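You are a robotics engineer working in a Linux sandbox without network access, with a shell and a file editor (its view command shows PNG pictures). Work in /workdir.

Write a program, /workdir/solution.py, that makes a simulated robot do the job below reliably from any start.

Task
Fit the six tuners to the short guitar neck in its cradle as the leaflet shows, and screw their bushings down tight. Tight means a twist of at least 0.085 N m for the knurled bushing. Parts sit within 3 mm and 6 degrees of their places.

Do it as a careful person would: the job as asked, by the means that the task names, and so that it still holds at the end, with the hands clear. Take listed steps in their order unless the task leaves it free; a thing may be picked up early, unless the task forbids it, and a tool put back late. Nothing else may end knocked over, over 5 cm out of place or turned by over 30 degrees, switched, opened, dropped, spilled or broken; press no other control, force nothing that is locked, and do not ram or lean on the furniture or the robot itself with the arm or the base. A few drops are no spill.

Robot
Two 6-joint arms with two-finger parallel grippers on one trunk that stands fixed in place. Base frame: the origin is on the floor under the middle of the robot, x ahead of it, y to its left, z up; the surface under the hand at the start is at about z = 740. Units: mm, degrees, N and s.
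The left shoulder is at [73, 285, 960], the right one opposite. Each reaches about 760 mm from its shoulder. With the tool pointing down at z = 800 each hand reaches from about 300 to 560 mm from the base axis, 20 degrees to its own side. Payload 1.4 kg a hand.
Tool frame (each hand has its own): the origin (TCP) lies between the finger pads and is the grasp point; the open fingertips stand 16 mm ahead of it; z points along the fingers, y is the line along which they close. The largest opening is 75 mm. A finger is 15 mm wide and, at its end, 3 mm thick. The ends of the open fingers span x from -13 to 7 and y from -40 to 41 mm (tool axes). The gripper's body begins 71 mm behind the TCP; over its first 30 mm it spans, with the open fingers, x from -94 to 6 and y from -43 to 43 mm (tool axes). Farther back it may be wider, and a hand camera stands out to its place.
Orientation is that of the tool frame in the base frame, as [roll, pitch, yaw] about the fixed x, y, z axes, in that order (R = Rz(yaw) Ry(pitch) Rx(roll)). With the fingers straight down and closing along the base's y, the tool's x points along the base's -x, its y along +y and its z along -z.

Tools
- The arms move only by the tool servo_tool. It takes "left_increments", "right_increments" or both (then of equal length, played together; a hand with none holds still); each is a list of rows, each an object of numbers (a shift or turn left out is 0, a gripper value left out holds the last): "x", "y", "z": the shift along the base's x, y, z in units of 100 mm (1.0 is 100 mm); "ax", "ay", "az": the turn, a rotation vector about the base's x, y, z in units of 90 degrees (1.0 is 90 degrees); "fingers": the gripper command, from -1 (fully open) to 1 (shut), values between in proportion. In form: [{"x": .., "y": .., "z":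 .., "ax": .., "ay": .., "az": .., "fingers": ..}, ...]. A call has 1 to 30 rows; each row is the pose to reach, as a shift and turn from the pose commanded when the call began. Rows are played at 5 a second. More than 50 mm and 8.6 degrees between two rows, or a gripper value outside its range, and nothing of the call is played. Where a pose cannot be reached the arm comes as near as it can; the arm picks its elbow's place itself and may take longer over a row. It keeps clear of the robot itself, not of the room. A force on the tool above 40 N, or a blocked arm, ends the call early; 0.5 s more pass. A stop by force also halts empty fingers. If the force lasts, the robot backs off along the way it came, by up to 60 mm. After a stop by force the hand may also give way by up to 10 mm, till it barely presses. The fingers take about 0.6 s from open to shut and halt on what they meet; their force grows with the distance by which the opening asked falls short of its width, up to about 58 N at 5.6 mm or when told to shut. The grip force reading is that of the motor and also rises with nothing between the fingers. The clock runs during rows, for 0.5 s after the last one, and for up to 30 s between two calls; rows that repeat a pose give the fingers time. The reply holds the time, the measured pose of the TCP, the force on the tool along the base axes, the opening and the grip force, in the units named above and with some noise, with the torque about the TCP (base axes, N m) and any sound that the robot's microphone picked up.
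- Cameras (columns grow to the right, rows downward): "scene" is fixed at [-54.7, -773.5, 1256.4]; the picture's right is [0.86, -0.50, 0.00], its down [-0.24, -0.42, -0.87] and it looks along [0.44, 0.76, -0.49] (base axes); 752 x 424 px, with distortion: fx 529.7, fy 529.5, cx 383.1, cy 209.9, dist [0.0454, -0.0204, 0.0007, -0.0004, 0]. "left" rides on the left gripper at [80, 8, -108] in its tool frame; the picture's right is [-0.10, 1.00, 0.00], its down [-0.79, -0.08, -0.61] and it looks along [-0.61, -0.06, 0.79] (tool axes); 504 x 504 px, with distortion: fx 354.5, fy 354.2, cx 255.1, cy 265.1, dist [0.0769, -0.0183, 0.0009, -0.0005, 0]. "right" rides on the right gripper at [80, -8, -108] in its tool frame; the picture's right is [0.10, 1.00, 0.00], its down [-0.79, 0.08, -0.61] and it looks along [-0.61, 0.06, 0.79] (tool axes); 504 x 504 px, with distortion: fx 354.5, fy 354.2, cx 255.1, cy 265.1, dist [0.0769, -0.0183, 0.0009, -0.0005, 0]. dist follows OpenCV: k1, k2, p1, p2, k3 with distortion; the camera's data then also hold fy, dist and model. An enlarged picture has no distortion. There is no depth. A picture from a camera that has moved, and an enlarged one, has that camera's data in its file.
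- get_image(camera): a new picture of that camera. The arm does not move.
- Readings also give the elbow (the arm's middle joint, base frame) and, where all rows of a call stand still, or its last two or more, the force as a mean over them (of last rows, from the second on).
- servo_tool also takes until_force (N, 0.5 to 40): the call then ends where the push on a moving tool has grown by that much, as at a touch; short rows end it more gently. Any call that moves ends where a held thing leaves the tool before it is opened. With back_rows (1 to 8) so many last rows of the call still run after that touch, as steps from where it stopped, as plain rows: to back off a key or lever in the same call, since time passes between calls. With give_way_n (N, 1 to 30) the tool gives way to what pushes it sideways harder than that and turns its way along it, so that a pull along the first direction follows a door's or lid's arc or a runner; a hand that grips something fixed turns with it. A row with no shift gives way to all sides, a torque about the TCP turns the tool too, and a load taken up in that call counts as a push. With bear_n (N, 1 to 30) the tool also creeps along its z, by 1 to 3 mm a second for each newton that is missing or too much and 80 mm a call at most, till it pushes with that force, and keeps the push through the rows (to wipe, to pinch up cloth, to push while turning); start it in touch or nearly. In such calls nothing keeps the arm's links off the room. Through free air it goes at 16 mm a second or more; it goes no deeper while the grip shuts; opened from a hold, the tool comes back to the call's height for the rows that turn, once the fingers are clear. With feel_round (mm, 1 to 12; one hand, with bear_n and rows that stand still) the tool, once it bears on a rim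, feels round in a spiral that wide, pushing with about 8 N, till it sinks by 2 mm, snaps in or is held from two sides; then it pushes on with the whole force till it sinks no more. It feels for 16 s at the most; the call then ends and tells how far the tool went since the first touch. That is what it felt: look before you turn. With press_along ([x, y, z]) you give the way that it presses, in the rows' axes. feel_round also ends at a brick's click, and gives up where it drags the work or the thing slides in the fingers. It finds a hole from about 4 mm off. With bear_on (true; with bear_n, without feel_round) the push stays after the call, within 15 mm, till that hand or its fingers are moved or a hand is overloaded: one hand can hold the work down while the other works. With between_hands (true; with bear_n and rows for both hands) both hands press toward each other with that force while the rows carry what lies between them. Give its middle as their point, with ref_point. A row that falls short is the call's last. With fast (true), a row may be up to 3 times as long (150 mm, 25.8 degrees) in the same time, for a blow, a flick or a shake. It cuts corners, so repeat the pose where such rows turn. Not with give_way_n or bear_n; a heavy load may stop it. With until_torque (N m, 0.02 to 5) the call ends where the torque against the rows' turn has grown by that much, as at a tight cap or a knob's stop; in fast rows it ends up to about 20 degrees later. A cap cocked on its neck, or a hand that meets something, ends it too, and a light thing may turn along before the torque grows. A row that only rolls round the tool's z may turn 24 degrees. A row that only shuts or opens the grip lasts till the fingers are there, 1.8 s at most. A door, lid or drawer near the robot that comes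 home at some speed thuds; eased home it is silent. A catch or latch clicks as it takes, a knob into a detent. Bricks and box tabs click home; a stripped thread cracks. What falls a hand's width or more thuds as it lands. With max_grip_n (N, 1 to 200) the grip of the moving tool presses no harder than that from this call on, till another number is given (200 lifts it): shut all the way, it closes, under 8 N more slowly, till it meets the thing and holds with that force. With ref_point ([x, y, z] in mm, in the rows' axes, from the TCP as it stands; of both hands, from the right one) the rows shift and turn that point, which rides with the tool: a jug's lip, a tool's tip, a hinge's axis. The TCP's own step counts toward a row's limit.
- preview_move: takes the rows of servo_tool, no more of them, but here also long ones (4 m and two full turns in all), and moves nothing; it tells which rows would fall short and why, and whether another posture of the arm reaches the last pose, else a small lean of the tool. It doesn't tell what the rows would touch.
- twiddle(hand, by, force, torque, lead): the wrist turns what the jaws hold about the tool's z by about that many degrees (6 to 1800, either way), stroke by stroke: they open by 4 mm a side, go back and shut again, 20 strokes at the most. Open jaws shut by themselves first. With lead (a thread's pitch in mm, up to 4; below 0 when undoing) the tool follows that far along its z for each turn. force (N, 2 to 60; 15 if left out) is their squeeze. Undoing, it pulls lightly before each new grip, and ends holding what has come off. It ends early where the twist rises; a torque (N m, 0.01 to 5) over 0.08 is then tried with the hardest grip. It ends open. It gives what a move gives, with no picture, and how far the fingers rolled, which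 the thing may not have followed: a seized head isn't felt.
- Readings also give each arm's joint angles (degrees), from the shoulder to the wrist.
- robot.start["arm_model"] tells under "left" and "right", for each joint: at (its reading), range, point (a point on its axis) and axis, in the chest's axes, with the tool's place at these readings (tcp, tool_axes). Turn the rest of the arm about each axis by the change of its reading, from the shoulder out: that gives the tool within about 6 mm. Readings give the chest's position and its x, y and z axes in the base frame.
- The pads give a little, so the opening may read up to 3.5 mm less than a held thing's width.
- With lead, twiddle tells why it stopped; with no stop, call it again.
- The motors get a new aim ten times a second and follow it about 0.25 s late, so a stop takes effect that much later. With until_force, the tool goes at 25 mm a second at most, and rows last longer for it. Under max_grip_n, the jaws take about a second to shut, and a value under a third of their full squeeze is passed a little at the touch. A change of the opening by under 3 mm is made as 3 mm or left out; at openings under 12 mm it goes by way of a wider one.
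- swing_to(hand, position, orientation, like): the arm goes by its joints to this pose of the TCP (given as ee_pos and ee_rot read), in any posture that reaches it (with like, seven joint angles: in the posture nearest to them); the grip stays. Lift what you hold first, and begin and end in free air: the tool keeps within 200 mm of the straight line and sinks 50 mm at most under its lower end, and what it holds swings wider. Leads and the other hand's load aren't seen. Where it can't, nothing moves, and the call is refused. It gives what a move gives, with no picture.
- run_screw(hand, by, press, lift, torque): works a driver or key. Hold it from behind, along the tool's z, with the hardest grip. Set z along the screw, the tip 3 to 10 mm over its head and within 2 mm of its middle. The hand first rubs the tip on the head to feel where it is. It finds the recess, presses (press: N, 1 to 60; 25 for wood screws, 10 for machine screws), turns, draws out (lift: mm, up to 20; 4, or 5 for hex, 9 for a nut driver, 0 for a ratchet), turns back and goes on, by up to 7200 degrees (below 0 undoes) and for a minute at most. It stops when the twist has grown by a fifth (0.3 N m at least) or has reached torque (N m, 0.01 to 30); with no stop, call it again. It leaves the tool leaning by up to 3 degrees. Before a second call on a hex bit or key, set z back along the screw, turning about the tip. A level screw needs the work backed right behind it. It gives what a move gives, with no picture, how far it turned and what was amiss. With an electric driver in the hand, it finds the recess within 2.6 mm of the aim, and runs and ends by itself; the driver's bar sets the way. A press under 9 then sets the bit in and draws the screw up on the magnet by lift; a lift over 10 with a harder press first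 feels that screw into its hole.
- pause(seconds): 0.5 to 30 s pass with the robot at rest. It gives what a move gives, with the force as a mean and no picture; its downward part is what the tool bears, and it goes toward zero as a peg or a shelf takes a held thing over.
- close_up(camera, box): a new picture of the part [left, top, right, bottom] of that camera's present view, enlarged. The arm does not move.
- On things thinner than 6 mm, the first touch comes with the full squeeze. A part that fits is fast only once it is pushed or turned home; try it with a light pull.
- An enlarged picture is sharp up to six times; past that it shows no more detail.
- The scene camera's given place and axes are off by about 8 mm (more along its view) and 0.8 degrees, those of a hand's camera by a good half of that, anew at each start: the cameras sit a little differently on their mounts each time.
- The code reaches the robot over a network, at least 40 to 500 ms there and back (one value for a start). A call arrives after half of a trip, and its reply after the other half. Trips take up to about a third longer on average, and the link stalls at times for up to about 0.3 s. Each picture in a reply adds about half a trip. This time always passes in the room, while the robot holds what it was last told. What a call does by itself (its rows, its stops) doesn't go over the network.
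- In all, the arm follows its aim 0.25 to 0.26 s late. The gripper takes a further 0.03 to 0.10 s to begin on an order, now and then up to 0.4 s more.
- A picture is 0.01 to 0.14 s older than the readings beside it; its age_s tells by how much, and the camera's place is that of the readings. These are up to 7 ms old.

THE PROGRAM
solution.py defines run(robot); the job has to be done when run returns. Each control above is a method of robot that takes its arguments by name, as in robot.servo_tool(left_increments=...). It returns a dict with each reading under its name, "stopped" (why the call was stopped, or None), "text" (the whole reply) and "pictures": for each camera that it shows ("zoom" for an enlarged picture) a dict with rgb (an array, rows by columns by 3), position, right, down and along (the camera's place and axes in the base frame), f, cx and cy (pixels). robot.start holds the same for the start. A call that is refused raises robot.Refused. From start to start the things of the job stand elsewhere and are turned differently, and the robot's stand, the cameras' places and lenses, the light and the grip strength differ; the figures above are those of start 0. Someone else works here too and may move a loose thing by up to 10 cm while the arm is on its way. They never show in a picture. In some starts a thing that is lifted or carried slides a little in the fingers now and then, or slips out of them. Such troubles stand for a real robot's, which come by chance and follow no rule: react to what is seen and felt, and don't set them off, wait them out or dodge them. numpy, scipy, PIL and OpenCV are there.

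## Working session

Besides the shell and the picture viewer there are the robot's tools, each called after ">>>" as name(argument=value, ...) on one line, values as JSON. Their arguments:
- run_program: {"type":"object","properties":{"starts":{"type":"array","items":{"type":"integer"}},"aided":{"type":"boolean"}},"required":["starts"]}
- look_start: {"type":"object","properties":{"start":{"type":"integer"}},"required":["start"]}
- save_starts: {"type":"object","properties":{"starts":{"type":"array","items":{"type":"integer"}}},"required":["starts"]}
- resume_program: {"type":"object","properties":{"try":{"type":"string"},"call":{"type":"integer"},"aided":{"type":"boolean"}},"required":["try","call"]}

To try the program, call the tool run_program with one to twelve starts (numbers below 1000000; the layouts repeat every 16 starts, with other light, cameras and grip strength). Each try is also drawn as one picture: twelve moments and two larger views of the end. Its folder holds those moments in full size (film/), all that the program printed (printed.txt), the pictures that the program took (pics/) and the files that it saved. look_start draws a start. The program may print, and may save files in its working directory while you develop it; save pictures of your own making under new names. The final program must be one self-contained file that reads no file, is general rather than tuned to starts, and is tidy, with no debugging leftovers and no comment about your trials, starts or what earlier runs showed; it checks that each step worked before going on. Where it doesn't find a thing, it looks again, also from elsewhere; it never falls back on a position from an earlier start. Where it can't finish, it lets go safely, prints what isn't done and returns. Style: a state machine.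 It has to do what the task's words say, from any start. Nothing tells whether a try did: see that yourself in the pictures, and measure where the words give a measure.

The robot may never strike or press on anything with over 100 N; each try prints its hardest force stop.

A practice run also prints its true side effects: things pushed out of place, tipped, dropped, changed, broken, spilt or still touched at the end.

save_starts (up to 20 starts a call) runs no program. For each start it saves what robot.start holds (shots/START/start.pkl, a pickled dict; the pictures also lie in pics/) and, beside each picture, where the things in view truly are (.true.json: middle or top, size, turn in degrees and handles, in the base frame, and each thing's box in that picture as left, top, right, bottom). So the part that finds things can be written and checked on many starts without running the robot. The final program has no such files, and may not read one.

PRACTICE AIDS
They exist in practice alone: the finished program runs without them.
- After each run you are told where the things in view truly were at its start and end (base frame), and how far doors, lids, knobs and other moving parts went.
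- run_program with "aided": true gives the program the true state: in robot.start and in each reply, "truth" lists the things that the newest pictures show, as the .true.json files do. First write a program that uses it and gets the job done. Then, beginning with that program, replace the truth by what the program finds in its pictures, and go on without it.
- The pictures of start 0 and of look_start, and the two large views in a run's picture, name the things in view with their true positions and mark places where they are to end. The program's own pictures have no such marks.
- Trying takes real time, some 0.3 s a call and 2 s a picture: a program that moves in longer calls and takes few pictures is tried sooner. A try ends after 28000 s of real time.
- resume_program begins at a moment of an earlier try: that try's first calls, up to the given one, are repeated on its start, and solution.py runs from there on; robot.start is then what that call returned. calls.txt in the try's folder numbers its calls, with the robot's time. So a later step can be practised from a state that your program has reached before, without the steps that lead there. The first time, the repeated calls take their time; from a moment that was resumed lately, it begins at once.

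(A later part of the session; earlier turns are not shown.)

```bash
cd /workdir; mkdir -p tmp/src_065 && cp src/* tmp/src_065/; cat src/9_job.py | sed -n 1,300p
```

```text
# ---------------------------------------------------------------- the job

class State(Enum):
    """Each state is carried out by the Job's method of the same name, which returns the next one."""
    CALIBRATE = "calibrate"
    SURVEY = "survey"
    DECIDE = "decide"
    SEARCH = "search"
    FETCH = "fetch"
    DRAW_NEAR = "draw_near"
    CARRY = "carry"
    SEAT_TUNER = "seat_tuner"
    LAY_NECK = "lay_neck"
    LIFT_NECK_OFF = "lift_neck_off"
    SET_BUSHING = "set_bushing"
    SCREW = "screw"
    INSPECT = "inspect"
    RECOVER = "recover"
    FINISH = "finish"


# A thing in the fingers; offset is its pose in the tool's frame.
Hold = namedtuple("Hold", "arm thing grip offset")

FIRST_LOOKS = [pose([320, y, 980], hand(yaw, 8)) for y, yaw in ((30, -15), (180, 0), (-60, -30))]
OVERVIEW = [(60, -190), (170, -60), (170, 100), (170, 280)]
TWIST, THREAD = 0.1, 6 * 360
MOST_TROUBLES, MOST_STEPS, MOST_SEARCHES, MOST_FETCHES, MOST_DRAWS = 30, 700, 3, 60, 8


class Job:
    def __init__(self, robot):
        self.robot = robot
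        self.arms = self.left, self.right = Arm("left", robot), Arm("right", robot)
        self.scene = Scene()
        self.out = set(self.arms)
        self.hold = self.route = self.place = self.goal = self.neck_home = None
        self.focus, self.searches, self.eyes = None, 0, []
        self.calibrated = self.neck_seated = self.inspected = False
        self.failed_grasps = ()
        self.troubles = self.fetches = self.draws = 0

    def run(self, state=State.CALIBRATE):
        for _ in range(MOST_STEPS):
            if state is State.FINISH or self.troubles > MOST_TROUBLES:
                break
            try:
                state = getattr(self, state.value)()
            except Exception as trouble:
                print(f"Trouble in {state.name}: {trouble}")
                self.troubles += 1
                state = State.RECOVER
        self.finish()

    # ---- getting about

    def obstacles(self):
        return self.scene.relief(*([self.hold.thing] if self.hold else []))

    def park(self, arm):
        side = np.sign(ARM_BASE[arm.side][1])
        arm.travel(pose([230, 495 * side, 990], hand(45 * side)), self.obstacles())
        self.out.discard(arm)

    def go(self, arm, T, opening=None, beside=None):
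        """Brings a tool to a pose, with the other arm parked unless it is to stay beside."""
        for other in self.out - {arm, beside}:
            self.park(other)
        self.out.add(arm)
        arm.travel(T, self.obstacles(), opening)

    def face(self, point, distance, unlike=()):
        """Brings one of the cameras to where it sees a point; returns its arm, or None if neither can."""
        relief = self.obstacles()
        options = [(arm.vantage(point, distance, relief, unlike), arm) for arm in self.arms]
        (cost, T), arm = min(options, key=lambda option: option[0][0] + 1.5 * (option[1] not in self.out))
        if cost < np.inf:
            self.go(arm, T, OPEN)
            return arm

    # ---- finding out what is where

    def calibrate(self):
        scene = self.scene
        for arm in self.arms:
            arm.errors[:] = 0
            arm.take_charge()
        for T in FIRST_LOOKS:
            self.go(self.left, T, OPEN)
            found = find_cradle(self.left.look(), (15, 15, 15, 6, 6, 6))
            if found.support > 0.4:
                break
        else:
            raise Trouble("the cradle is not to be seen")
        scene.cradle = Thing(CRADLE, flat_on(found.pose, BLOCK_TOP))
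        scene.bounds = Thing(UNSURVEYED, scene.cradle.pose)
        sightings = []
        for arm in self.arms:
            for count, T in enumerate(calibration_tour(arm, scene.cradle.position, self.obstacles(), 12)):
                self.go(arm, T, {1: 45, 2: 16}.get(count, OPEN))
                first = not any(seen.of_cradle and seen.arm is arm for seen in sightings)
                sightings += sight_cradle(arm, scene.cradle, first) + (sight_fingers(arm) if count < 3 else [])
                misfits = calibrate(sightings, scene.cradle) if sightings else []
            if sum(misfit < 8 for misfit, seen in zip(misfits, sightings) if seen.arm is arm) < 9:
                raise Trouble(f"the {arm.side} arm's pictures of the cradle don't agree")
        self.calibrated, self.focus = True, scene.cradle.position + [60, -180, 0]
        return State.SURVEY

    def survey(self):
        scene, views = self.scene, []
        for _ in range(3):
            unlike = [view.eye for view in views]
            for x, y in OVERVIEW:
                arm = self.face(apply(scene.cradle.pose, [x, y, TABLE - BLOCK_TOP]), 400, unlike)
                views += [arm.look()] if arm else []
            scene.find_large_things(views)
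            if scene.neck and scene.board and scene.leaflet:
                break
        if scene.neck is None:
            raise Trouble("the neck is not to be seen")
        if self.neck_home is None:
            self.neck_home = scene.neck.pose
        return State.DECIDE

    def decide(self):
        scene, patient = self.scene, self.fetches < MOST_FETCHES and self.draws < MOST_DRAWS
        if scene.neck is None:
            return State.SURVEY
        if len(scene.fitted(TUNERS)) < len(PLACES) and scene.neck_over_block():
            return State.FINISH if scene.fitted(BUSHINGS) else State.LIFT_NECK_OFF
        if max(scene.missing(TUNERS), scene.missing(BUSHINGS)) > 0 and self.searches < MOST_SEARCHES:
            return State.SEARCH
        if len(scene.fitted(TUNERS)) < len(PLACES):
            return State.FETCH if scene.loose(TUNERS) and patient else State.FINISH
        if not self.neck_seated:
            return State.LAY_NECK if self.inspected else State.INSPECT
        if len(scene.fitted(BUSHINGS)) < len(PLACES) and scene.loose(BUSHINGS) and patient:
            return State.FETCH
        if not all(part.tight for part in scene.fitted(BUSHINGS).values()):
            return State.SCREW
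        return State.FINISH if self.inspected else State.INSPECT

    def look_for(self, point, searches=0):
        """Starts a new search round a point."""
        self.focus, self.searches = point, searches
        self.scene.seen[:], self.scene.dismissed = False, []

    def search(self):
        point = self.scene.unseen(self.focus)
        if point is None:
            self.look_for(self.focus, self.searches + 1)
            return State.DECIDE
        unlike = [eye for eye, aim in self.eyes if length(aim - point) < 100][-2:] if self.searches or self.draws else []
        arm = self.face(point, 320 - 40 * self.searches, unlike)
        if arm:
            keen = self.searches > 0 or self.troubles > 0 and length(point - self.focus) < 150
            self.eyes.append((self.scene.take_stock(arm, keen).eye, point))
        return State.DECIDE

    # ---- taking and carrying

    def fetch(self):
        scene = self.scene
        kind = BUSHINGS if self.neck_seated else TUNERS
        goals = np.array([scene.goal(kind, place) for place in range(len(PLACES)) if place not in scene.fitted(kind)])
        self.route, self.fetches = Route(kind, goals, scene, self.arms, self.failed_grasps), self.fetches + 1
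        choice = self.route.easiest(scene.wanted(kind))
        if choice.cost == np.inf:
            return State.DRAW_NEAR
        part = choice.thing
        for _ in range(3):
            self.approach(choice)
            if not scene.track_large_things(scene.take_stock(choice.arm)):
                self.look_for(part.position)
                return State.SURVEY
            if part not in scene.parts or not scene.sight(part, choice.arm):
                scene.forget(part)
                self.look_for(part.position)
                return State.DECIDE
            earlier, choice = choice, self.route.pick(part, choice)
            if choice.cost == np.inf or choice.cost > earlier.cost + RELAY and part.misjudged < 3:
                part.misjudged += 1
                return State.DECIDE
            same = choice.arm is earlier.arm and choice.grip is earlier.grip
            if same and (strides(gap(earlier.tool, choice.tool)) < (12, 12)).all():
                break
        else:
            self.approach(choice)
        self.take(choice, 75)
        self.failed_grasps = self.route.failed
        return State.CARRY

    def approach(self, choice):
        """Goes to hover over a grasp, which counts as failed till the part is in the fingers."""
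        self.failed_grasps += (choice.tool,)
        self.go(choice.arm, backed(choice.tool, HOVER), choice.grip.opening)

    def draw_near(self):
        """Draws a part that the fingers can't get round over the table, with the flat of one of them."""
        scene = self.scene
        part = min(scene.wanted(self.route.kind), key=lambda part: part.mishaps)
        part.mishaps, self.draws = part.mishaps + 1, self.draws + 1
        cost, _, arm, _, tool = drawing(part, self.arms, scene.relief(part))
        if cost == np.inf:
            scene.forget(part)
            self.look_for(part.position)
            raise Trouble(f"there is no way to take a {part.kind.name}")
        offset = tool[:3, 3] - part.middle
        self.go(arm, raised(tool, HOVER), SHUT.opening)
        if scene.sight(part, arm):
            arm.line(pose(part.middle + offset + 12 * Z, tool[:3, :3]), stride=10, hold=3)
            scene.track(part, arm.look(part.middle, 75), (3, 3, 1, 1, 1, 1))
            tool = pose(part.middle + offset, tool[:3, :3])
            arm.line(drawn(tool, 0), stride=3, hold=2, free=False)
            arm.line(drawn(tool, DRAW), stride=3, free=False)
            arm.line(raised(drawn(tool, DRAW), HOVER), stride=8)
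        scene.forget(part)
        self.look_for(arm.tool()[:3, 3])
        return State.DECIDE

    def take(self, choice, size):
        """From above a thing: goes down with an eye on it, grips and lifts."""
        _, thing, arm, grip_, tool = choice
        grasp = inv(thing.pose) @ tool

        def aim():
            view = arm.look(apply(thing.pose @ grasp, TIP * Z), size)
            if self.scene.track(thing, view, (3, 3, 1, 1, 1, 1)) and upended(thing.shape, thing.pose, view):
                self.scene.sight(thing, arm)
                raise Trouble("the bushing stands the other way up")
            return thing.pose @ grasp

        arm.line(backed(tool, LAST_LOOK), hold=2)
        tool = aim()
        arm.line(backed(tool, 6), stride=8, hold=2)
        arm.creep(tool, gain=0.3, hold=2)
        tool = aim()
        if length(gap(arm.tool(), tool)[:3]) > 1.5 and arm.tool()[2, 3] < tool[2, 3] + 5:
            arm.creep(tool, hold=2)
        if arm.tool()[2, 3] > tool[2, 3] + 3:
            raise Trouble("the fingers met something on their way down")
        arm.grip(0)
        tolerance, endwise = 2 + grip_.width / 10, abs(grasp[2, 1])
        if not -tolerance - 5 * endwise < arm.width - grip_.width < tolerance:
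            raise Trouble(f"the jaws closed on {arm.width:.0f} mm instead of {grip_.width}")
        offset = inv(arm.tool()) @ thing.pose
        centring = (inv(grasp) - offset)[1, 3] * Y
        self.hold = Hold(arm, thing, grip_, shifted(offset, centring / 2))
        arm.load = apply(self.hold.offset, thing.shape.corners)
        arm.line(raised(tool, 10), stride=5, hold=0)
        arm.line(raised(tool, LIFT) if thing is self.scene.neck else raised(backed(tool, HOVER, 0), 10), hold=2)

    def study_hold(self, view, depth=0.3):
        """Measures how the part lies in the fingers; depth is how unsure its distance from the camera is."""
        arm, part, _, offset = self.hold
        part.pose = view.tool @ offset
        view = self.scene.onto(view, part)
        sight = unit(part.middle - view.eye)
        axes = np.transpose([np.cross(view.tool[:3, 1], sight), view.tool[:3, 1], sight])
        found = fit(part.shape, part.pose, [view], (2, 1, depth, 2, 5, 2), (2, 1.5, 1, 0.7, 0.5), axes=axes)
        if found.support < part.kind.proof or length(gap(part.pose, found.pose)[:3]) > 2.5:
            turns = [about(Y, np.arange(-42, 43, 6)), about(unit(np.cross(offset[:3, 2], Y)), np.arange(-70, 71, 14))]
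            centre = pose(TIP * Z / 2)
            turned = best_fit(part.shape, view.tool @ centre @ pose(rotation=np.vstack(turns)) @ inv(centre) @ offset, view, 8)
            found = turned if turned.support > found.support + 0.1 else found
        if found.support < part.kind.proof - 0.15:
            raise Trouble(f"the {part.kind.name} is not to be made out in the fingers")
        part.pose = found.pose @ END_OVER_END if upended(part.shape, found.pose, view) else found.pose
        if part.kind is BUSHINGS:
            part.pose = spin(part.pose, bearing(view.tool[:3, 1] @ part.pose[:3, :3]) - 90)
        self.hold = self.hold._replace(offset=inv(view.tool) @ part.pose)
        arm.load = apply(self.hold.offset, part.shape.corners)

    def carry(self):
        arm, part, _, offset = self.hold
        part.pose = arm.tool() @ offset
        self.study_hold(arm.look(part.middle, 70), 3)
        T = self.route.destination(self.hold)
        fitting = T[2, 3] > BLOCK_TOP - POCKET_DEPTH
        self.go(arm, raised(T, 35 if fitting else HOVER) @ inv(self.hold.offset))
        if fitting:
            self.place, self.goal = self.scene.place_at(T[:3, 3]), T
            return State.SET_BUSHING if part.kind is BUSHINGS else State.SEAT_TUNER
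        part.pose = arm.tool() @ self.hold.offset
        self.study_hold(arm.look(part.middle, 70))
        self.lay_down(T)
        if not self.scene.sight(part, arm):
            self.scene.forget(part)
            self.look_for(part.position)
        return State.DECIDE

    def lay_down(self, T):
        arm, tool = self.hold.arm, T @ inv(self.hold.offset)
        arm.line(raised(tool, 8), stride=12)
        arm.creep(raised(tool, -0.5), hold=2)
        self.let_go()

    def let_go(self):
        """Opens the fingers and draws them clear."""
        arm, thing, grip_, offset = self.hold
```

```bash
cd /workdir; cat src/9_job.py | sed -n 300,600p
```

```text
        arm, thing, grip_, offset = self.hold
        tool = arm.tool()
        thing.pose, self.hold, arm.load = tool @ offset, None, np.zeros((0, 3))
        arm.grip(grip_.opening)
        arm.line(backed(tool, 12), stride=6, hold=0)
        arm.line(backed(tool, 45), hold=2)

    # ---- fitting

    def enter(self, find_mouth, overtravel):
        """Brings the held part into an opening; returns its pose at the opening's mouth.

        find_mouth gives that pose from a view, and the view's size; where the part lands on the rim,
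        the touch tells how far it is from the camera, and the next try goes a little to one side."""
        arm, part, _, planned = self.hold
        felt = planned

        def aim():
            self.hold, part.pose = self.hold._replace(offset=felt), arm.tool() @ felt
            view = arm.look((part.middle + self.goal[:3, 3]) / 2, 125 if part.kind is TUNERS else 100)
            self.study_hold(view)
            if (strides(gap(planned, self.hold.offset)) > (5, 8)).any():
                raise Trouble(f"the {part.kind.name} has slid in the fingers")
            return find_mouth(view), view.eye

        mouth, eye = aim()
        arm.line(raised(mouth, 13) @ inv(self.hold.offset), hold=2)
        for aside in (0, 0, 0, 0.7, -0.7, 0, 1.3, -1.3, 0, 0.7, -0.7, 2, -2):
            mouth, eye = aim()
            arm.line(raised(mouth, 5) @ inv(self.hold.offset), stride=4, hold=2)
            mouth, eye = aim()
            mouth = shifted(mouth, aside * unit((mouth[:3, 3] - eye) * [1, 1, 0]))
            arm.creep(raised(mouth, 2) @ inv(self.hold.offset))
            unloaded = arm.force[2]
            if all(self.sink(mouth, depth, unloaded) for depth in overtravel):
                return mouth
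            mouth, eye = aim()
            sight = unit(part.position - eye)
            correction = np.clip((mouth[2, 3] - part.position[2]) / sight[2], -1.5, 1.5) * sight
            felt = shifted(felt, correction @ arm.tool()[:3, :3])
            arm.line(raised(mouth, 13) @ inv(self.hold.offset), stride=8)
        raise Trouble(f"the {part.kind.name} won't go into its place")

    def sink(self, mouth, depth, unloaded):
        """Lowers the held part to a depth under the mouth; tells whether it went there freely."""
        arm, tool = self.hold.arm, raised(mouth, -depth) @ inv(self.hold.offset)
        arm.creep(tool, hold=2)
        return (arm.tool()[2, 3] - tool[2, 3]) / 2 + (arm.force[2] - unloaded) / 8 < 1.7

    def seat_tuner(self):
        scene, (arm, part, _, _) = self.scene, self.hold
        pocket = scene.pocket(self.place)
        mouth = self.enter(lambda view: scene.local(scene.cradle, view) @ raised(pocket, POCKET_DEPTH), [4.5])
        depth = min(POCKET_DEPTH, apply(inv(self.hold.offset), TIP * Z)[2])
        arm.creep(shifted(mouth, -0.8 * mouth[:3, 0] - depth * Z) @ inv(self.hold.offset), gain=0)
        self.let_go()
        part.place, self.inspected = self.place, False
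        if not scene.check_tuner(part, arm.look(part.middle, 130)):
            part.mishaps += 1
            self.look_for(part.position)
        return State.DECIDE

    def set_bushing(self):
        scene, (arm, part, _, _) = self.scene, self.hold
        self.enter(lambda view: pose(scene.post_top(self.place, view), self.goal[:3, :3]), [3.5, 7.5])
        self.let_go()
        part.place, part.mishaps, self.inspected = self.place, 0, False
        if scene.check_bushing(part, arm.look(part.middle, 100)) is None:
            self.look_for(part.position)
        return State.DECIDE

    def take_neck(self, goal, beside=None):
        scene, arm = self.scene, self.left
        for _ in range(3):
            choice = neck_choice(arm, scene, goal)
            if choice.cost == np.inf:
                raise Trouble("there is no way to take the neck")
            self.go(arm, backed(choice.tool, HOVER + 10), choice.grip.opening, beside)
            grasp = inv(scene.neck.pose) @ choice.tool
            if not scene.track_fretboard(arm.look()):
                scene.neck = None
                raise Trouble("the neck is no longer where it was")
            if length(gap(choice.tool, scene.neck.pose @ grasp)[:3]) < 6:
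                return self.take(choice._replace(tool=scene.neck.pose @ grasp), 200)
        raise Trouble("the neck keeps shifting")

    def lay_neck(self):
        """The left hand lowers the neck over the posts, led by the right hand's camera."""
        scene, arm, watcher = self.scene, self.left, self.right
        seat = scene.cradle.pose @ NECK_SEAT
        reserved = [Thing(NECK, raised(T, LIFT)) for T in (scene.neck.pose, seat)] + [Thing(NECK_HAND, seat)]
        cost, T = watcher.vantage(seat[:3, 3], 200, Relief([scene.bounds, *scene.things(scene.trunk), *reserved]))
        if cost == np.inf:
            raise Trouble("the right camera can't watch the posts")
        self.go(watcher, T, OPEN)
        if not scene.neck_over_block():
            seat = scene.local(scene.cradle, watcher.look(scene.cradle.position, 190)) @ seat
        self.inspected = False
        self.take_neck(seat, watcher)
        arm.line(raised(seat, 60) @ inv(self.hold.offset), stride=15, hold=0)
        arm.line(raised(seat, 45) @ inv(self.hold.offset), stride=8, hold=3)

        def miss(height, gain):
            scene.neck.pose = arm.tool() @ self.hold.offset
            view = watcher.look(apply(scene.neck.pose, [0, 30, 0]), 250)
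            if not scene.track_neck(view):
                raise Trouble("the neck is not to be seen over the block")
            step = gap(arm.tool() @ self.hold.offset, scene.neck.pose)
            self.hold = self.hold._replace(offset=inv(arm.tool()) @ nudged(arm.tool() @ self.hold.offset, gain * step))
            return gap(scene.neck.pose, raised(seat, height))

        for _ in range(5):
            for height, tolerance in ((38, 3), (32, 1.2)):
                for count in range(6):
                    error = miss(height, 0.6 if count else 1)
                    if length(error[:2]) < tolerance and abs(error[2]) < 2 and length(error[3:]) < 0.6:
                        break
                    arm.creep(raised(seat, height) @ inv(self.hold.offset), hold=2)
            arm.creep(raised(seat, 21) @ inv(self.hold.offset), hold=2)
            if miss(21, 0)[2] > -4.5:
                break
            arm.line(raised(seat, 42) @ inv(self.hold.offset), stride=6, hold=2)
        else:
            raise Trouble("the neck won't go over the posts")
        for height in (10, 3, -1.5):
            arm.creep(raised(seat, height) @ inv(self.hold.offset), hold=2)
            miss(height, 0)
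        self.let_go()
        scene.neck.pose, self.neck_seated = seat, True
        return State.INSPECT

    def lift_neck_off(self):
        self.take_neck(self.neck_home)
        self.neck_seated = self.inspected = False
        self.left.line(raised(self.neck_home, LIFT) @ inv(self.hold.offset), stride=15)
        self.lay_down(self.neck_home)
        return State.INSPECT

    def screw(self):
        scene = self.scene
        part = min((part for part in scene.fitted(BUSHINGS).values() if not part.tight), key=lambda part: part.mishaps)
        earlier_tries, part.mishaps, self.inspected = part.mishaps, part.mishaps + 1, False
        foot = apply(scene.neck.pose, PLACES[part.place] + 3.5 * Z)
        arm, tools = strokes(self.arms, foot, scene.relief(part))
        cut = min(5 * earlier_tries, (len(tools) - SHORTEST_STROKE) // 2)
        middle, tools = tools[len(tools) // 2], tools[cut:len(tools) - cut]
        self.go(arm, raised(middle, 45), BUSHINGS.grips[0].opening)
        arm.line(raised(middle, 20), hold=2)
        if scene.check_bushing(part, arm.look(part.middle, 100)) is None:
            self.look_for(foot)
            raise Trouble("a bushing is no longer on its post")
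        error = (part.position - foot) * [1, 1, 0]
        arm.line(shifted(middle, error), stride=8)
        self.tighten(part, arm, arm.joints(shifted(tools, error)))
        arm.line(raised(arm.tool(), 12), stride=6, hold=0)
        arm.line(raised(arm.tool(), 20), hold=2)
        height = scene.check_bushing(part, arm.look(part.middle, 100))
        part.tight = height is not None and (height < 4 or part.turned > 0.85 * THREAD)
        if not part.tight:
            raise Trouble("a bushing did not come all the way down")
        return State.DECIDE

    def tighten(self, part, arm, path):
        """Turns a bushing stroke by stroke, slower toward the end, till it has also resisted two fresh, slow tries."""
        grip_, resisted = BUSHINGS.grips[0], 0

        def reached():
            return np.abs(path[:, 5] - arm.q[5]).argmin()

        for _ in range(int(1.5 * THREAD / STROKE_STEP / len(path)) + 12):
            start = min(reached(), len(path) - 7) if resisted else 0
            arm.follow([*path[reached():start:-4], path[start]], fast=True)
            arm.grip(0)
            if abs(arm.width - grip_.width) > 2.5:
                raise Trouble("the jaws missed the bushing's head")
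            if resisted:
                free = arm.follow(np.linspace(path[start], path[start + 6], 16)[1:], free=False, until_torque=1.2 * TWIST)
            elif part.turned + STROKE_STEP * len(path) < 0.92 * THREAD:
                free = arm.follow(path[:0:-4][::-1], free=False, until_torque=TWIST, fast=True)
            else:
                free = arm.follow(path[1:], free=False, until_torque=TWIST)
            part.turned += STROKE_STEP * (reached() - start)
            resisted = 0 if free else resisted + 1
            arm.grip(grip_.opening)
            if resisted > 2:
                return
        raise Trouble("a bushing turns on and on without drawing tight")

    # ---- checking and clearing up

    def inspect(self):
        """Looks over cradle, neck and fitted parts, and believes only what it sees."""
        scene, eyes = self.scene, []
        for distance, size in ((210, 220), (260, 300), (330, 500)):
            arm = self.face(scene.cradle.position + 20 * Z, distance, eyes)
            if arm:
                view = arm.look(scene.cradle.position + 15 * Z, size)
                eyes.append(view.eye)
                if scene.track_cradle(view):
                    break
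        else:
            scene.neck = None
            raise Trouble("the cradle or the neck on it is not to be made out")
        bushings, laid = scene.fitted(BUSHINGS), self.neck_seated
        self.neck_seated = scene.neck_is_seated()
        if laid and not self.neck_seated:
            raise Trouble("the neck does not lie in its seat")
        for place, tuner in scene.fitted(TUNERS).items():
            if not bushings and not scene.check_tuner(tuner, view):
                self.look_for(tuner.position)
        for bushing in bushings.values():
            if not bushing.tight and scene.check_bushing(bushing, view) is None:
                self.look_for(bushing.position)
        self.inspected = True
        return State.DECIDE

    def recover(self):
        """Gives a part that is still held a second chance; else empties the hands and takes a fresh look."""
        if self.holding() and isinstance(self.hold.thing, Part) and self.hold.thing.mishaps < 2:
            self.hold.thing.mishaps += 1
            self.rise(self.hold.arm)
            return State.CARRY
        self.empty_hands()
        if not self.calibrated:
            return State.CALIBRATE
        return State.INSPECT if self.scene.neck else State.SURVEY

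    def holding(self):
        return self.hold is not None and self.hold.arm.width > 0.4 * self.hold.grip.width

    def rise(self, arm):
        tool = arm.tool()
        tools = [backed(tool, height, 0) for height in np.arange(5, np.clip(BLOCK_TOP + 100 - tool[2, 3], 0, 70), 5)]
        arm.line(([tool] + [T for T in tools if arm.margin(T) > -2])[-1], stride=8, hold=2)

    def empty_hands(self):
        if self.hold:
            arm, thing = self.hold.arm, self.hold.thing
            try:
                if self.holding():
                    self.put_away()
            except Trouble as trouble:
                print(f"Letting go where the hand is: {trouble}")
                self.set_down()
            self.hold, arm.load = None, np.zeros((0, 3))
            self.scene.forget(thing)
            self.look_for(arm.tool()[:3, 3])
        for arm in self.out:
            if arm.width < 50:
                arm.grip(arm.width + 12)
            self.rise(arm)

    def put_away(self):
        """Lays what is held on a free part of the table."""
        arm, thing, grip_, offset = self.hold
        self.rise(arm)
        if thing is self.scene.neck:
            arm.line(raised(self.neck_home, LIFT + 10) @ inv(offset), stride=15)
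            return self.lay_down(self.neck_home)
        rotation = arm.tool()[:3, :3]
        height = 1.5 - (arm.body() @ rotation[2]).min()
        tools = pose(clearings(self.scene, [arm])[:, None] + height * Z, about(Z, np.arange(0, 360, 15)) @ rotation)
        cost, tool = cheapest(arm, raised(tools, 3), np.zeros(tools.shape[:2]), grip_, self.obstacles())
        if cost == np.inf:
            raise Trouble("there is no free place within reach")
        self.go(arm, raised(tool, HOVER))
        self.lay_down(raised(tool, -3) @ offset)

    def set_down(self):
        """Lowers the hand till it touches, and opens it."""
        arm, tool = self.hold.arm, self.hold.arm.tool()
        try:
            arm.line(raised(tool, TABLE - apply(tool, arm.body())[:, 2].min()), stride=5, until_force=7)
        except Trouble as trouble:
            print(f"Touched down: {trouble}")
        self.let_go()

    def finish(self):
        try:
            self.empty_hands()
            for arm in list(self.out):
                self.park(arm)
        except (Trouble, self.robot.Refused) as trouble:
            print(f"The hands could not be parked: {trouble}")
        bushings = self.scene.fitted(BUSHINGS).values()
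        left_over = {"tuners not in their pockets": len(PLACES) - len(self.scene.fitted(TUNERS)),
                     "neck not in its seat": int(not self.neck_seated),
                     "bushings not screwed tight": len(PLACES) - sum(part.tight for part in bushings)}
        undone = [f"{count} {what}" for what, count in left_over.items() if count]
        print("Not done: " + ", ".join(undone) if undone else "All six tuners are fitted and their bushings are tight.")


def run(robot):
    Job(robot).run()
```

```bash
cd /workdir; cat src/8_planning.py src/4b_kinds.py
```

```text
# ---------------------------------------------------------------- choosing grasps

HOVER, LAST_LOOK, LIFT, DRAW = 55, 18, 75, 60
RELAY, DROPS = 7, (0, 3, 6)
STROKE_STEP, SHORTEST_STROKE = 5, 13

Choice = namedtuple("Choice", "cost thing arm grip tool")


def backed(tools, distance, slant=2):
    """Tool poses drawn back the way they come: up, along the fingers and off the trunk, between the fingers' flats."""
    off_trunk = np.multiply.outer(np.clip((215 - tools[..., 0, 3]) / 50, 0, 0.9), X)
    closing, way = tools[..., :3, 1], unit(Z - slant * tools[..., :3, 2])
    way = np.where(off_trunk > 0, np.maximum(way, off_trunk), way)
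    return shifted(tools, distance * unit(way - closing * (closing * way).sum(-1, keepdims=True)))


def reachable(arm, tools):
    """Whether the fingers point down well enough and the joints stay within their ranges."""
    good = (tools[..., 2, 2] < -0.45) & (np.abs(tools[..., 2, 1]) < 0.6)
    if good.any():
        q = inverse(arm.side, tools[good])
        good[good] = ((q > JOINT_LOW) & (q < JOINT_HIGH)).all(-1)
    return good


def reach_cost(arm, tools):
    """What it costs to bring the joints to each tool pose; infinite where they can't get there."""
    margin = np.minimum(arm.margin(tools), arm.margin(raised(tools, HOVER)))
    elbow = arm.joints(tools)[..., 2]
    return np.where(margin > 1, np.maximum(8 - margin, 0) / 4 + np.maximum(55 - elbow, 0) / 10, np.inf)


def room_cost(arm, tools, grip_, relief, thinning=1):
    """What it costs to have the hand this close to other things; infinite where it would touch them."""
    body = hand_skin(grip_.width + 1, grip_.opening)[::thinning]
    least, ample = [arm.room(relief, tools, body, margin) for margin in (2, 5)]
    for height in (20, HOVER):
        least = np.minimum(least, arm.room(relief, backed(tools, height), body[::3], 2))
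    return np.where(least > 1.5, np.clip(3 - ample, 0, 6) / 2, np.inf)


def effort(arm, tools, grip_, relief):
    """The cost of each tool pose, from a rough outline of the hand."""
    cost, good = np.full(tools.shape[:-2], np.inf), reachable(arm, tools)
    if good.any():
        cost[good] = reach_cost(arm, tools[good]) + room_cost(arm, tools[good], grip_, relief, 11)
    return cost


def cheapest(arm, tools, costs, grip_, relief, watched=None, bound=np.inf):
    """The best of many tool poses over which the camera sees a watched point, and its cost.

    The cost is infinite if none of them costs less than the bound."""
    tools, costs = tools.reshape(-1, 4, 4), costs.ravel()
    order = np.argsort(costs)[:(costs < bound).sum()]
    order, best = order[reachable(arm, tools[order])], (np.inf, np.eye(4))
    for batch in np.split(order, range(150, len(order), 150)):
        batch = batch[costs[batch] < bound]
        if len(batch) == 0:
            break
        total = costs[batch] + reach_cost(arm, tools[batch]) + arm.journey(tools[batch]) / 4
        if watched is not None:
            for height, surcharge in ((HOVER, np.inf), (LAST_LOOK, 2)):
                cameras = backed(tools[batch], height) @ arm.mount()
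                askew = angle(watched - cameras[:, :3, 3], cameras[:, :3, 2]) > 30
                total[askew | relief.hides(watched, cameras[:, :3, 3], 5)] += surcharge
        hopeful = total + room_cost(arm, tools[batch], grip_, relief, 11) < bound
        if hopeful.any():
            total = total[hopeful] + room_cost(arm, tools[batch[hopeful]], grip_, relief)
            if total.min() < bound:
                bound, best = total.min(), (total.min(), tools[batch[hopeful][total.argmin()]])
    return best


def clearings(scene, arms, count=5):
    """Free places on the table, spread out, at which a part can be laid down."""
    relief = scene.relief()
    room = cv2.distanceTransform(np.uint8(relief.widened(0) < TABLE + 1), cv2.DIST_L2, 5)
    points = apply(scene.cradle.pose, grid((400, 400), 10) + (TABLE - BLOCK_TOP) * Z)
    room = room[tuple(relief.cells(points).T)]
    distance = np.min([np.abs(length((points - ARM_BASE[arm.side])[:, :2]) - 400) for arm in arms], 0)
    merit = np.minimum(room, 110) - np.maximum(distance - 60, 0) / 2
    merit[(room < 45) | (points[:, 0] < max(scene.cradle.position[0] - 120, 260))] = -np.inf
    chosen = []
    while len(chosen) < count and merit.max() > -np.inf:
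        chosen.append(points[merit.argmax()])
        merit[length(points - chosen[-1]) < 110] = -np.inf
    return np.reshape(chosen, (-1, 3))


def sunken(part, relief):
    """How far a part seems to reach into what it lies on; the hand is then as much higher than it seems."""
    corners = apply(part.pose, part.shape.corners)
    return np.clip((relief.under(corners[:, None] + grid(5, 5)).min(1) - corners[:, 2]).max(), 0, 3)


def can_fit(grip_, grasps, leeway):
    """Whether a part can be fitted that is held with these tool poses, given in its own frame."""
    up = grasps[..., 2, :3]
    lean = np.degrees(np.arctan2(-up[..., :1], -up[..., 2:]))
    return (np.abs(lean - grip_.fitting).min(-1, initial=90) < leeway) & (np.abs(up[..., 1]) < 0.26)


class Route:
    """The cheapest ways to get a part to one of its goals, laying it down and taking it anew where need be."""

    def __init__(self, kind, goals, scene, arms, failed):
        self.kind, self.goals, self.scene, self.arms, self.failed = kind, goals, scene, arms, failed
        self.options = [(arm, grip_) for arm in arms for grip_ in kind.grips]
        self.spins = pose(rotation=kind.likenesses[0][kind.likenesses[1] == 0])
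        self.relief = scene.relief(*scene.strays(), *(scene.fitted(TUNERS).values() if kind is BUSHINGS else ()))
        self.onward = [self.fitting(arm, grip_) for arm, grip_ in self.options]
        self.stages, self.values = np.zeros((0, 4, 4)), np.zeros(0)

    def fitting(self, arm, grip_):
        """What it costs to fit the part, for each direction of a grip."""
        costs, serves = np.full(len(grip_.tools), np.inf), can_fit(grip_, grip_.tools[:, 0], 1)
        tools = grip_.tools[serves, 0]
        poses = self.goals[:, None] @ self.spins
        costs[serves] = 1.5 * effort(arm, poses[:, :, None] @ tools, grip_, self.relief).min((0, 1))
        return costs + angle(grip_.tools[:, 0, :3, 2], -Z) / 15

    def add_stages(self):
        """Takes in the ways that lead over poses on the table."""
        places, direct = clearings(self.scene, self.arms), self.onward
        rest, tip, surcharge = map(np.array, zip(*self.kind.laydowns))
        rotations = (about(Z, np.arange(0, 360, 30)) @ (turn(tip) @ turn(rest))[:, None]).reshape(-1, 3, 3)
        points = places[:, None] * [1, 1, 0] + np.outer(resting(self.kind, rotations, TABLE), Z)
        points = points + rotations @ (self.kind.anchor - self.kind.shape.corners.mean(0)) * [1, 1, 0]
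        stages = anchored(self.kind, points, rotations).reshape(len(places), len(rest), -1, 4, 4)
        costs = [effort(arm, stages[..., None, None, :, :] @ grip_.shallow, grip_, self.relief).min(-1)
                 for arm, grip_ in self.options]
        settled = [np.argmin(length(rest - way) + length(tip)) for way in rest]
        for _ in range(4):
            values = np.min([(cost + grip_.costs.min(1) + onward).min(-1)
                             for cost, (_, grip_), onward in zip(costs, self.options, self.onward)], 0)
            values = values[:, settled] + surcharge[:, None] + RELAY
            self.onward = [np.minimum(ending, (cost + values[..., None]).min((0, 1, 2), initial=np.inf))
                           for cost, ending in zip(costs, direct)]
        self.stages = np.vstack([raised(stages, drop).reshape(-1, 4, 4) for drop in DROPS])
        self.values = np.add.outer(DROPS, values).ravel()

    def pick(self, part, like=None, bound=np.inf):
        """The best way to take a part, keeping to an earlier choice as far as that is still good and shunning failed ones."""
        turns, surcharge = self.kind.likenesses
        relief, choices = self.scene.relief(part), []
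        sunk = sunken(part, relief)
        poses = anchored(self.kind, part.anchor + sunk * Z, part.pose[:3, :3] @ turns)
        for (arm, grip_), onward in zip(self.options, self.onward):
            way, direction = np.nonzero(reachable(arm, poses[:, None] @ grip_.tools[:, 0]) & (onward < bound))
            tools = poses[way, None] @ grip_.tools[direction]
            costs = (surcharge[way] + onward[direction])[:, None] + grip_.costs[direction] + 2 * part.mishaps
            for failed in self.failed:
                costs = costs + np.maximum(4 - twist(tools, failed) / 10, 0) * (length(failed[:3, 3] - part.middle) < 30)
            if like is not None:
                costs = costs + 3 * ((twist(tools, like.tool) > 11.5) | (arm is not like.arm) | (grip_ is not like.grip))
            cost, tool = cheapest(arm, tools, costs, grip_, relief, part.anchor, bound)
            choices.append(Choice(cost, part, arm, grip_, raised(tool, -sunk)))
            bound = min(bound, cost)
        return min(choices, key=lambda choice: choice.cost)

    def easiest(self, parts):
        """The best way to take any of the parts, by way of the table if there is no good straight one."""
        choice = self.pick(parts[0])
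        for part in parts[1:]:
            choice = min(choice, self.pick(part, bound=choice.cost), key=lambda choice: choice.cost)
        if choice.cost < RELAY + 3 or len(self.stages):
            return choice
        self.add_stages()
        return self.easiest(parts) if len(self.stages) else choice

    def destination(self, hold):
        """Where to take the held part: its pose at a goal or on the table."""
        grasp = inv(hold.offset)
        tools = np.vstack([self.goals, self.stages])[:, None] @ self.spins @ grasp
        costs = np.r_[np.full(len(self.goals), 0 if can_fit(hold.grip, grasp, 7) else np.inf), self.values]
        cost, tool = cheapest(hold.arm, tools, costs.repeat(len(self.spins)), hold.grip, self.scene.relief(hold.thing))
        if cost == np.inf and not len(self.stages):
            self.add_stages()
            if len(self.stages):
                return self.destination(hold)
        if cost == np.inf:
            raise Trouble(f"the {self.kind.name} can't be brought on as it lies in the fingers")
        return tool @ hold.offset


def neck_choice(arm, scene, goal):
    """The best way to take the neck for laying it down at a goal."""
    tools, relief = scene.neck.pose @ NECK_GRIP.tools, scene.relief(scene.neck)
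    costs = NECK_GRIP.costs + effort(arm, goal @ NECK_GRIP.tools, NECK_GRIP, relief)
    cost, tool = cheapest(arm, tools, np.where(arm.margin(raised(tools, LIFT)) > 1, costs, np.inf), NECK_GRIP, relief)
    return Choice(cost, scene.neck, arm, NECK_GRIP, tool)


def drawing(part, arms, relief):
    """The best way to lay the flat of a shut finger over a part's far edge, so as to draw the part nearer."""
    top, choices = np.r_[part.middle[:2], apply(part.pose, part.shape.corners)[:, 2].max()], []
    for arm in arms:
        yaws = bearing(top - ARM_BASE[arm.side]) + np.arange(-30, 31, 15)
        yaw, lean, side, past = combinations(yaws, range(50, 70, 2), (-90, 90), (11, 5))
        tools = pose(top + past[:, None] * (about(Z, yaw) @ X) + Z, hand(yaw, lean) @ about(Z, side)) @ pose(-TIP * Z)
        cost = 11 - past + reach_cost(arm, tools)
        for way in (0, DRAW / 2, DRAW):
            cost += room_cost(arm, drawn(tools, way, 2 - sunken(part, relief)), SHUT, relief)
        choices.append(Choice(cost.min(), part, arm, SHUT, tools[cost.argmin()]))
    return min(choices, key=lambda choice: choice.cost)


def drawn(tools, distance, depth=5):
    """Tool poses pressed down a little and drawn back level."""
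    return shifted(tools, -distance * unit(tools[..., :3, 2] * [1, 1, 0]) - depth * Z)


def strokes(arms, foot, relief):
    """The arm and the tool poses, in clockwise order, for the longest screwing stroke about a point."""
    best = (-np.inf, None, None)
    for arm in arms:
        yaws = bearing(foot - ARM_BASE[arm.side]) + np.arange(130, -131, -STROKE_STEP)
        for lean in (0, 5, 10, 15, 20, 25):
            corner = pose(rotation=hand(0, lean)) @ pose([-lean / 6, 0, -TIP])
            tools = pose(foot, about(Z, yaws)) @ corner
            usable = (arm.margin(tools) > 4) & (arm.joints(tools)[:, 2] > 42)
            usable &= arm.room(relief, tools, hand_skin(14, 25), 2) > 0.5
            runs = np.split(np.arange(len(yaws)), np.flatnonzero(np.diff(usable)) + 1)
            run = max(runs, key=lambda run: usable[run].sum())
            merit = 5 * usable[run].sum() - 2 * lean - 3 * np.maximum(60 - arm.joints(tools[run])[:, 2], 0).max()
            if usable[run].sum() >= SHORTEST_STROKE and merit > best[0]:
                best = merit, arm, tools[run]
    if best[1] is None:
        raise Trouble("neither arm can turn a bushing at its post")
    return best[1:]


# A family of grasps: tool poses in the part's frame, by direction and by seat, and their costs; the poses with the
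# shallowest seats; the leans with which the part can be fitted; the width that the jaws read on it
# and the opening with which they come and go.
Grip = namedtuple("Grip", "tools costs shallow fitting width opening")

# A kind of part: the point by which it is spotted and how far that may overhang what it lies on, the edge support that
# proves it, the ways in which it may lie, its grips, the turns (with costs) that leave it much the same to the fingers,
# and (rest, tilt, cost) for laying it down.
Kind = namedtuple("Kind", "name shape anchor overhang proof rests grips likenesses laydowns")


def grip(centre, width, opening, yaws, leans, seats, rolls=(0,), fitting=()):
    """Grasps round a centre; a seat is how far the fingertips reach past it, how far they lie aside of it, and a cost."""
    yaw, lean, roll = combinations(yaws, leans, rolls)
    depth, aside, cost = np.transpose(seats)
    tools = pose(centre, hand(yaw, lean, roll))[:, None] @ pose(np.c_[aside, 0 * aside, depth - TIP])
    return Grip(tools, np.abs(roll)[:, None] / 5 + cost, tools[:, depth == depth.min()], fitting, width, opening)


def head_grip():
    """Grasps on a bushing's head; they cost the more, the nearer its flank comes to the edges of the pads."""
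    seats = [(depth, aside, abs(aside) / 5) for depth in (0.5, 2, 3.5, 5.5) for aside in (0, 2.5, -2.5)]
    grasps = grip(HEAD, 13, 25, (0,), range(-180, 180, 5), seats, fitting=range(-15, 11))
    x, _, z = np.moveaxis(apply(inv(grasps.tools), HEAD + np.outer((0, 3, -3), Z)), -1, 0)
    bite = np.min([TIP - z, 5.2 - x, 6.8 + x], axis=0)
    insecurity = np.where(bite.max(-1) < 1.5, np.inf, 24 / (bite[..., 0] + bite.max(-1) + 1) - 2)
    return grasps._replace(costs=grasps.costs + insecurity)


def rests(*tips, yaws=range(0, 360, 10)):
    return np.vstack([about(Z, yaws) @ turn(tip) for tip in tips])


TUNERS = Kind(
    "tuner", TUNER, BUTTON, 30, 0.58, [rests(0 * X), rests(90 * X, -90 * X), rests(-90 * Y, 135 * Y)],
    [grip((2, 0, 9), 17, 28, (0, 180), range(-180, 180, 5), [(2, 0, 0), (0.5, 0, 0.75)], fitting=range(-25, 26)),
     grip((0, 0, 28), 5, 18, range(0, 360, 30), range(-90, 91, 5), [(4, 0, 1.5), (2.5, 0, 2.5)])],
    (np.eye(3)[None], np.zeros(1)),
    [(0 * X, 0 * X, 0), (0 * X, 20 * Y, 4), (0 * X, 40 * Y, 8), (0 * X, 20 * X, 6), (0 * X, -20 * X, 6),
     (90 * X, 0 * X, 2), (-90 * X, 0 * X, 2)])

SPINS = range(0, 360, 15)
ASKEW = np.array([0, 10, -10, 20, -20, 35, -35, 50, -50, 70, -70, 90, -90])
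BUSHINGS = Kind(
    "bushing", BUSHING, HEAD, 8, 0.75, [rests(0 * X, 180 * X, yaws=[0]), rests(90 * X, 59 * X, yaws=SPINS)], [head_grip()],
    (rests(*np.outer(ASKEW, X), yaws=SPINS), np.interp(abs(ASKEW), (0, 20, 35, 50, 90), (0, 7, 34, 36, 30)).repeat(len(SPINS))),
    [(rest * Y, tip * Y, cost) for rest, tip, cost in (
        (0, 0, 0), (0, 8, 2), (0, -8, 2), (0, 16, 6), (0, -16, 6), (90, 0, 0), (90, 15, 1), (-90, 0, 0), (-90, -15, 1),
        (180, 0, 0))])

SHUT = grip(0 * Z, 0, 1, (0,), (0,), [(0, 0, 0)])
NECK_GRIP = grip((0, NECK_MIDDLE + 10, -3), 47, 66, (-90, 90), (-10, 0, 10),
                 [(depth, aside, (5 - depth) / 2 + abs(aside) / 6) for depth in (5, 0, -4) for aside in (0, -25, 25)],
                 range(-35, 36, 5))
```

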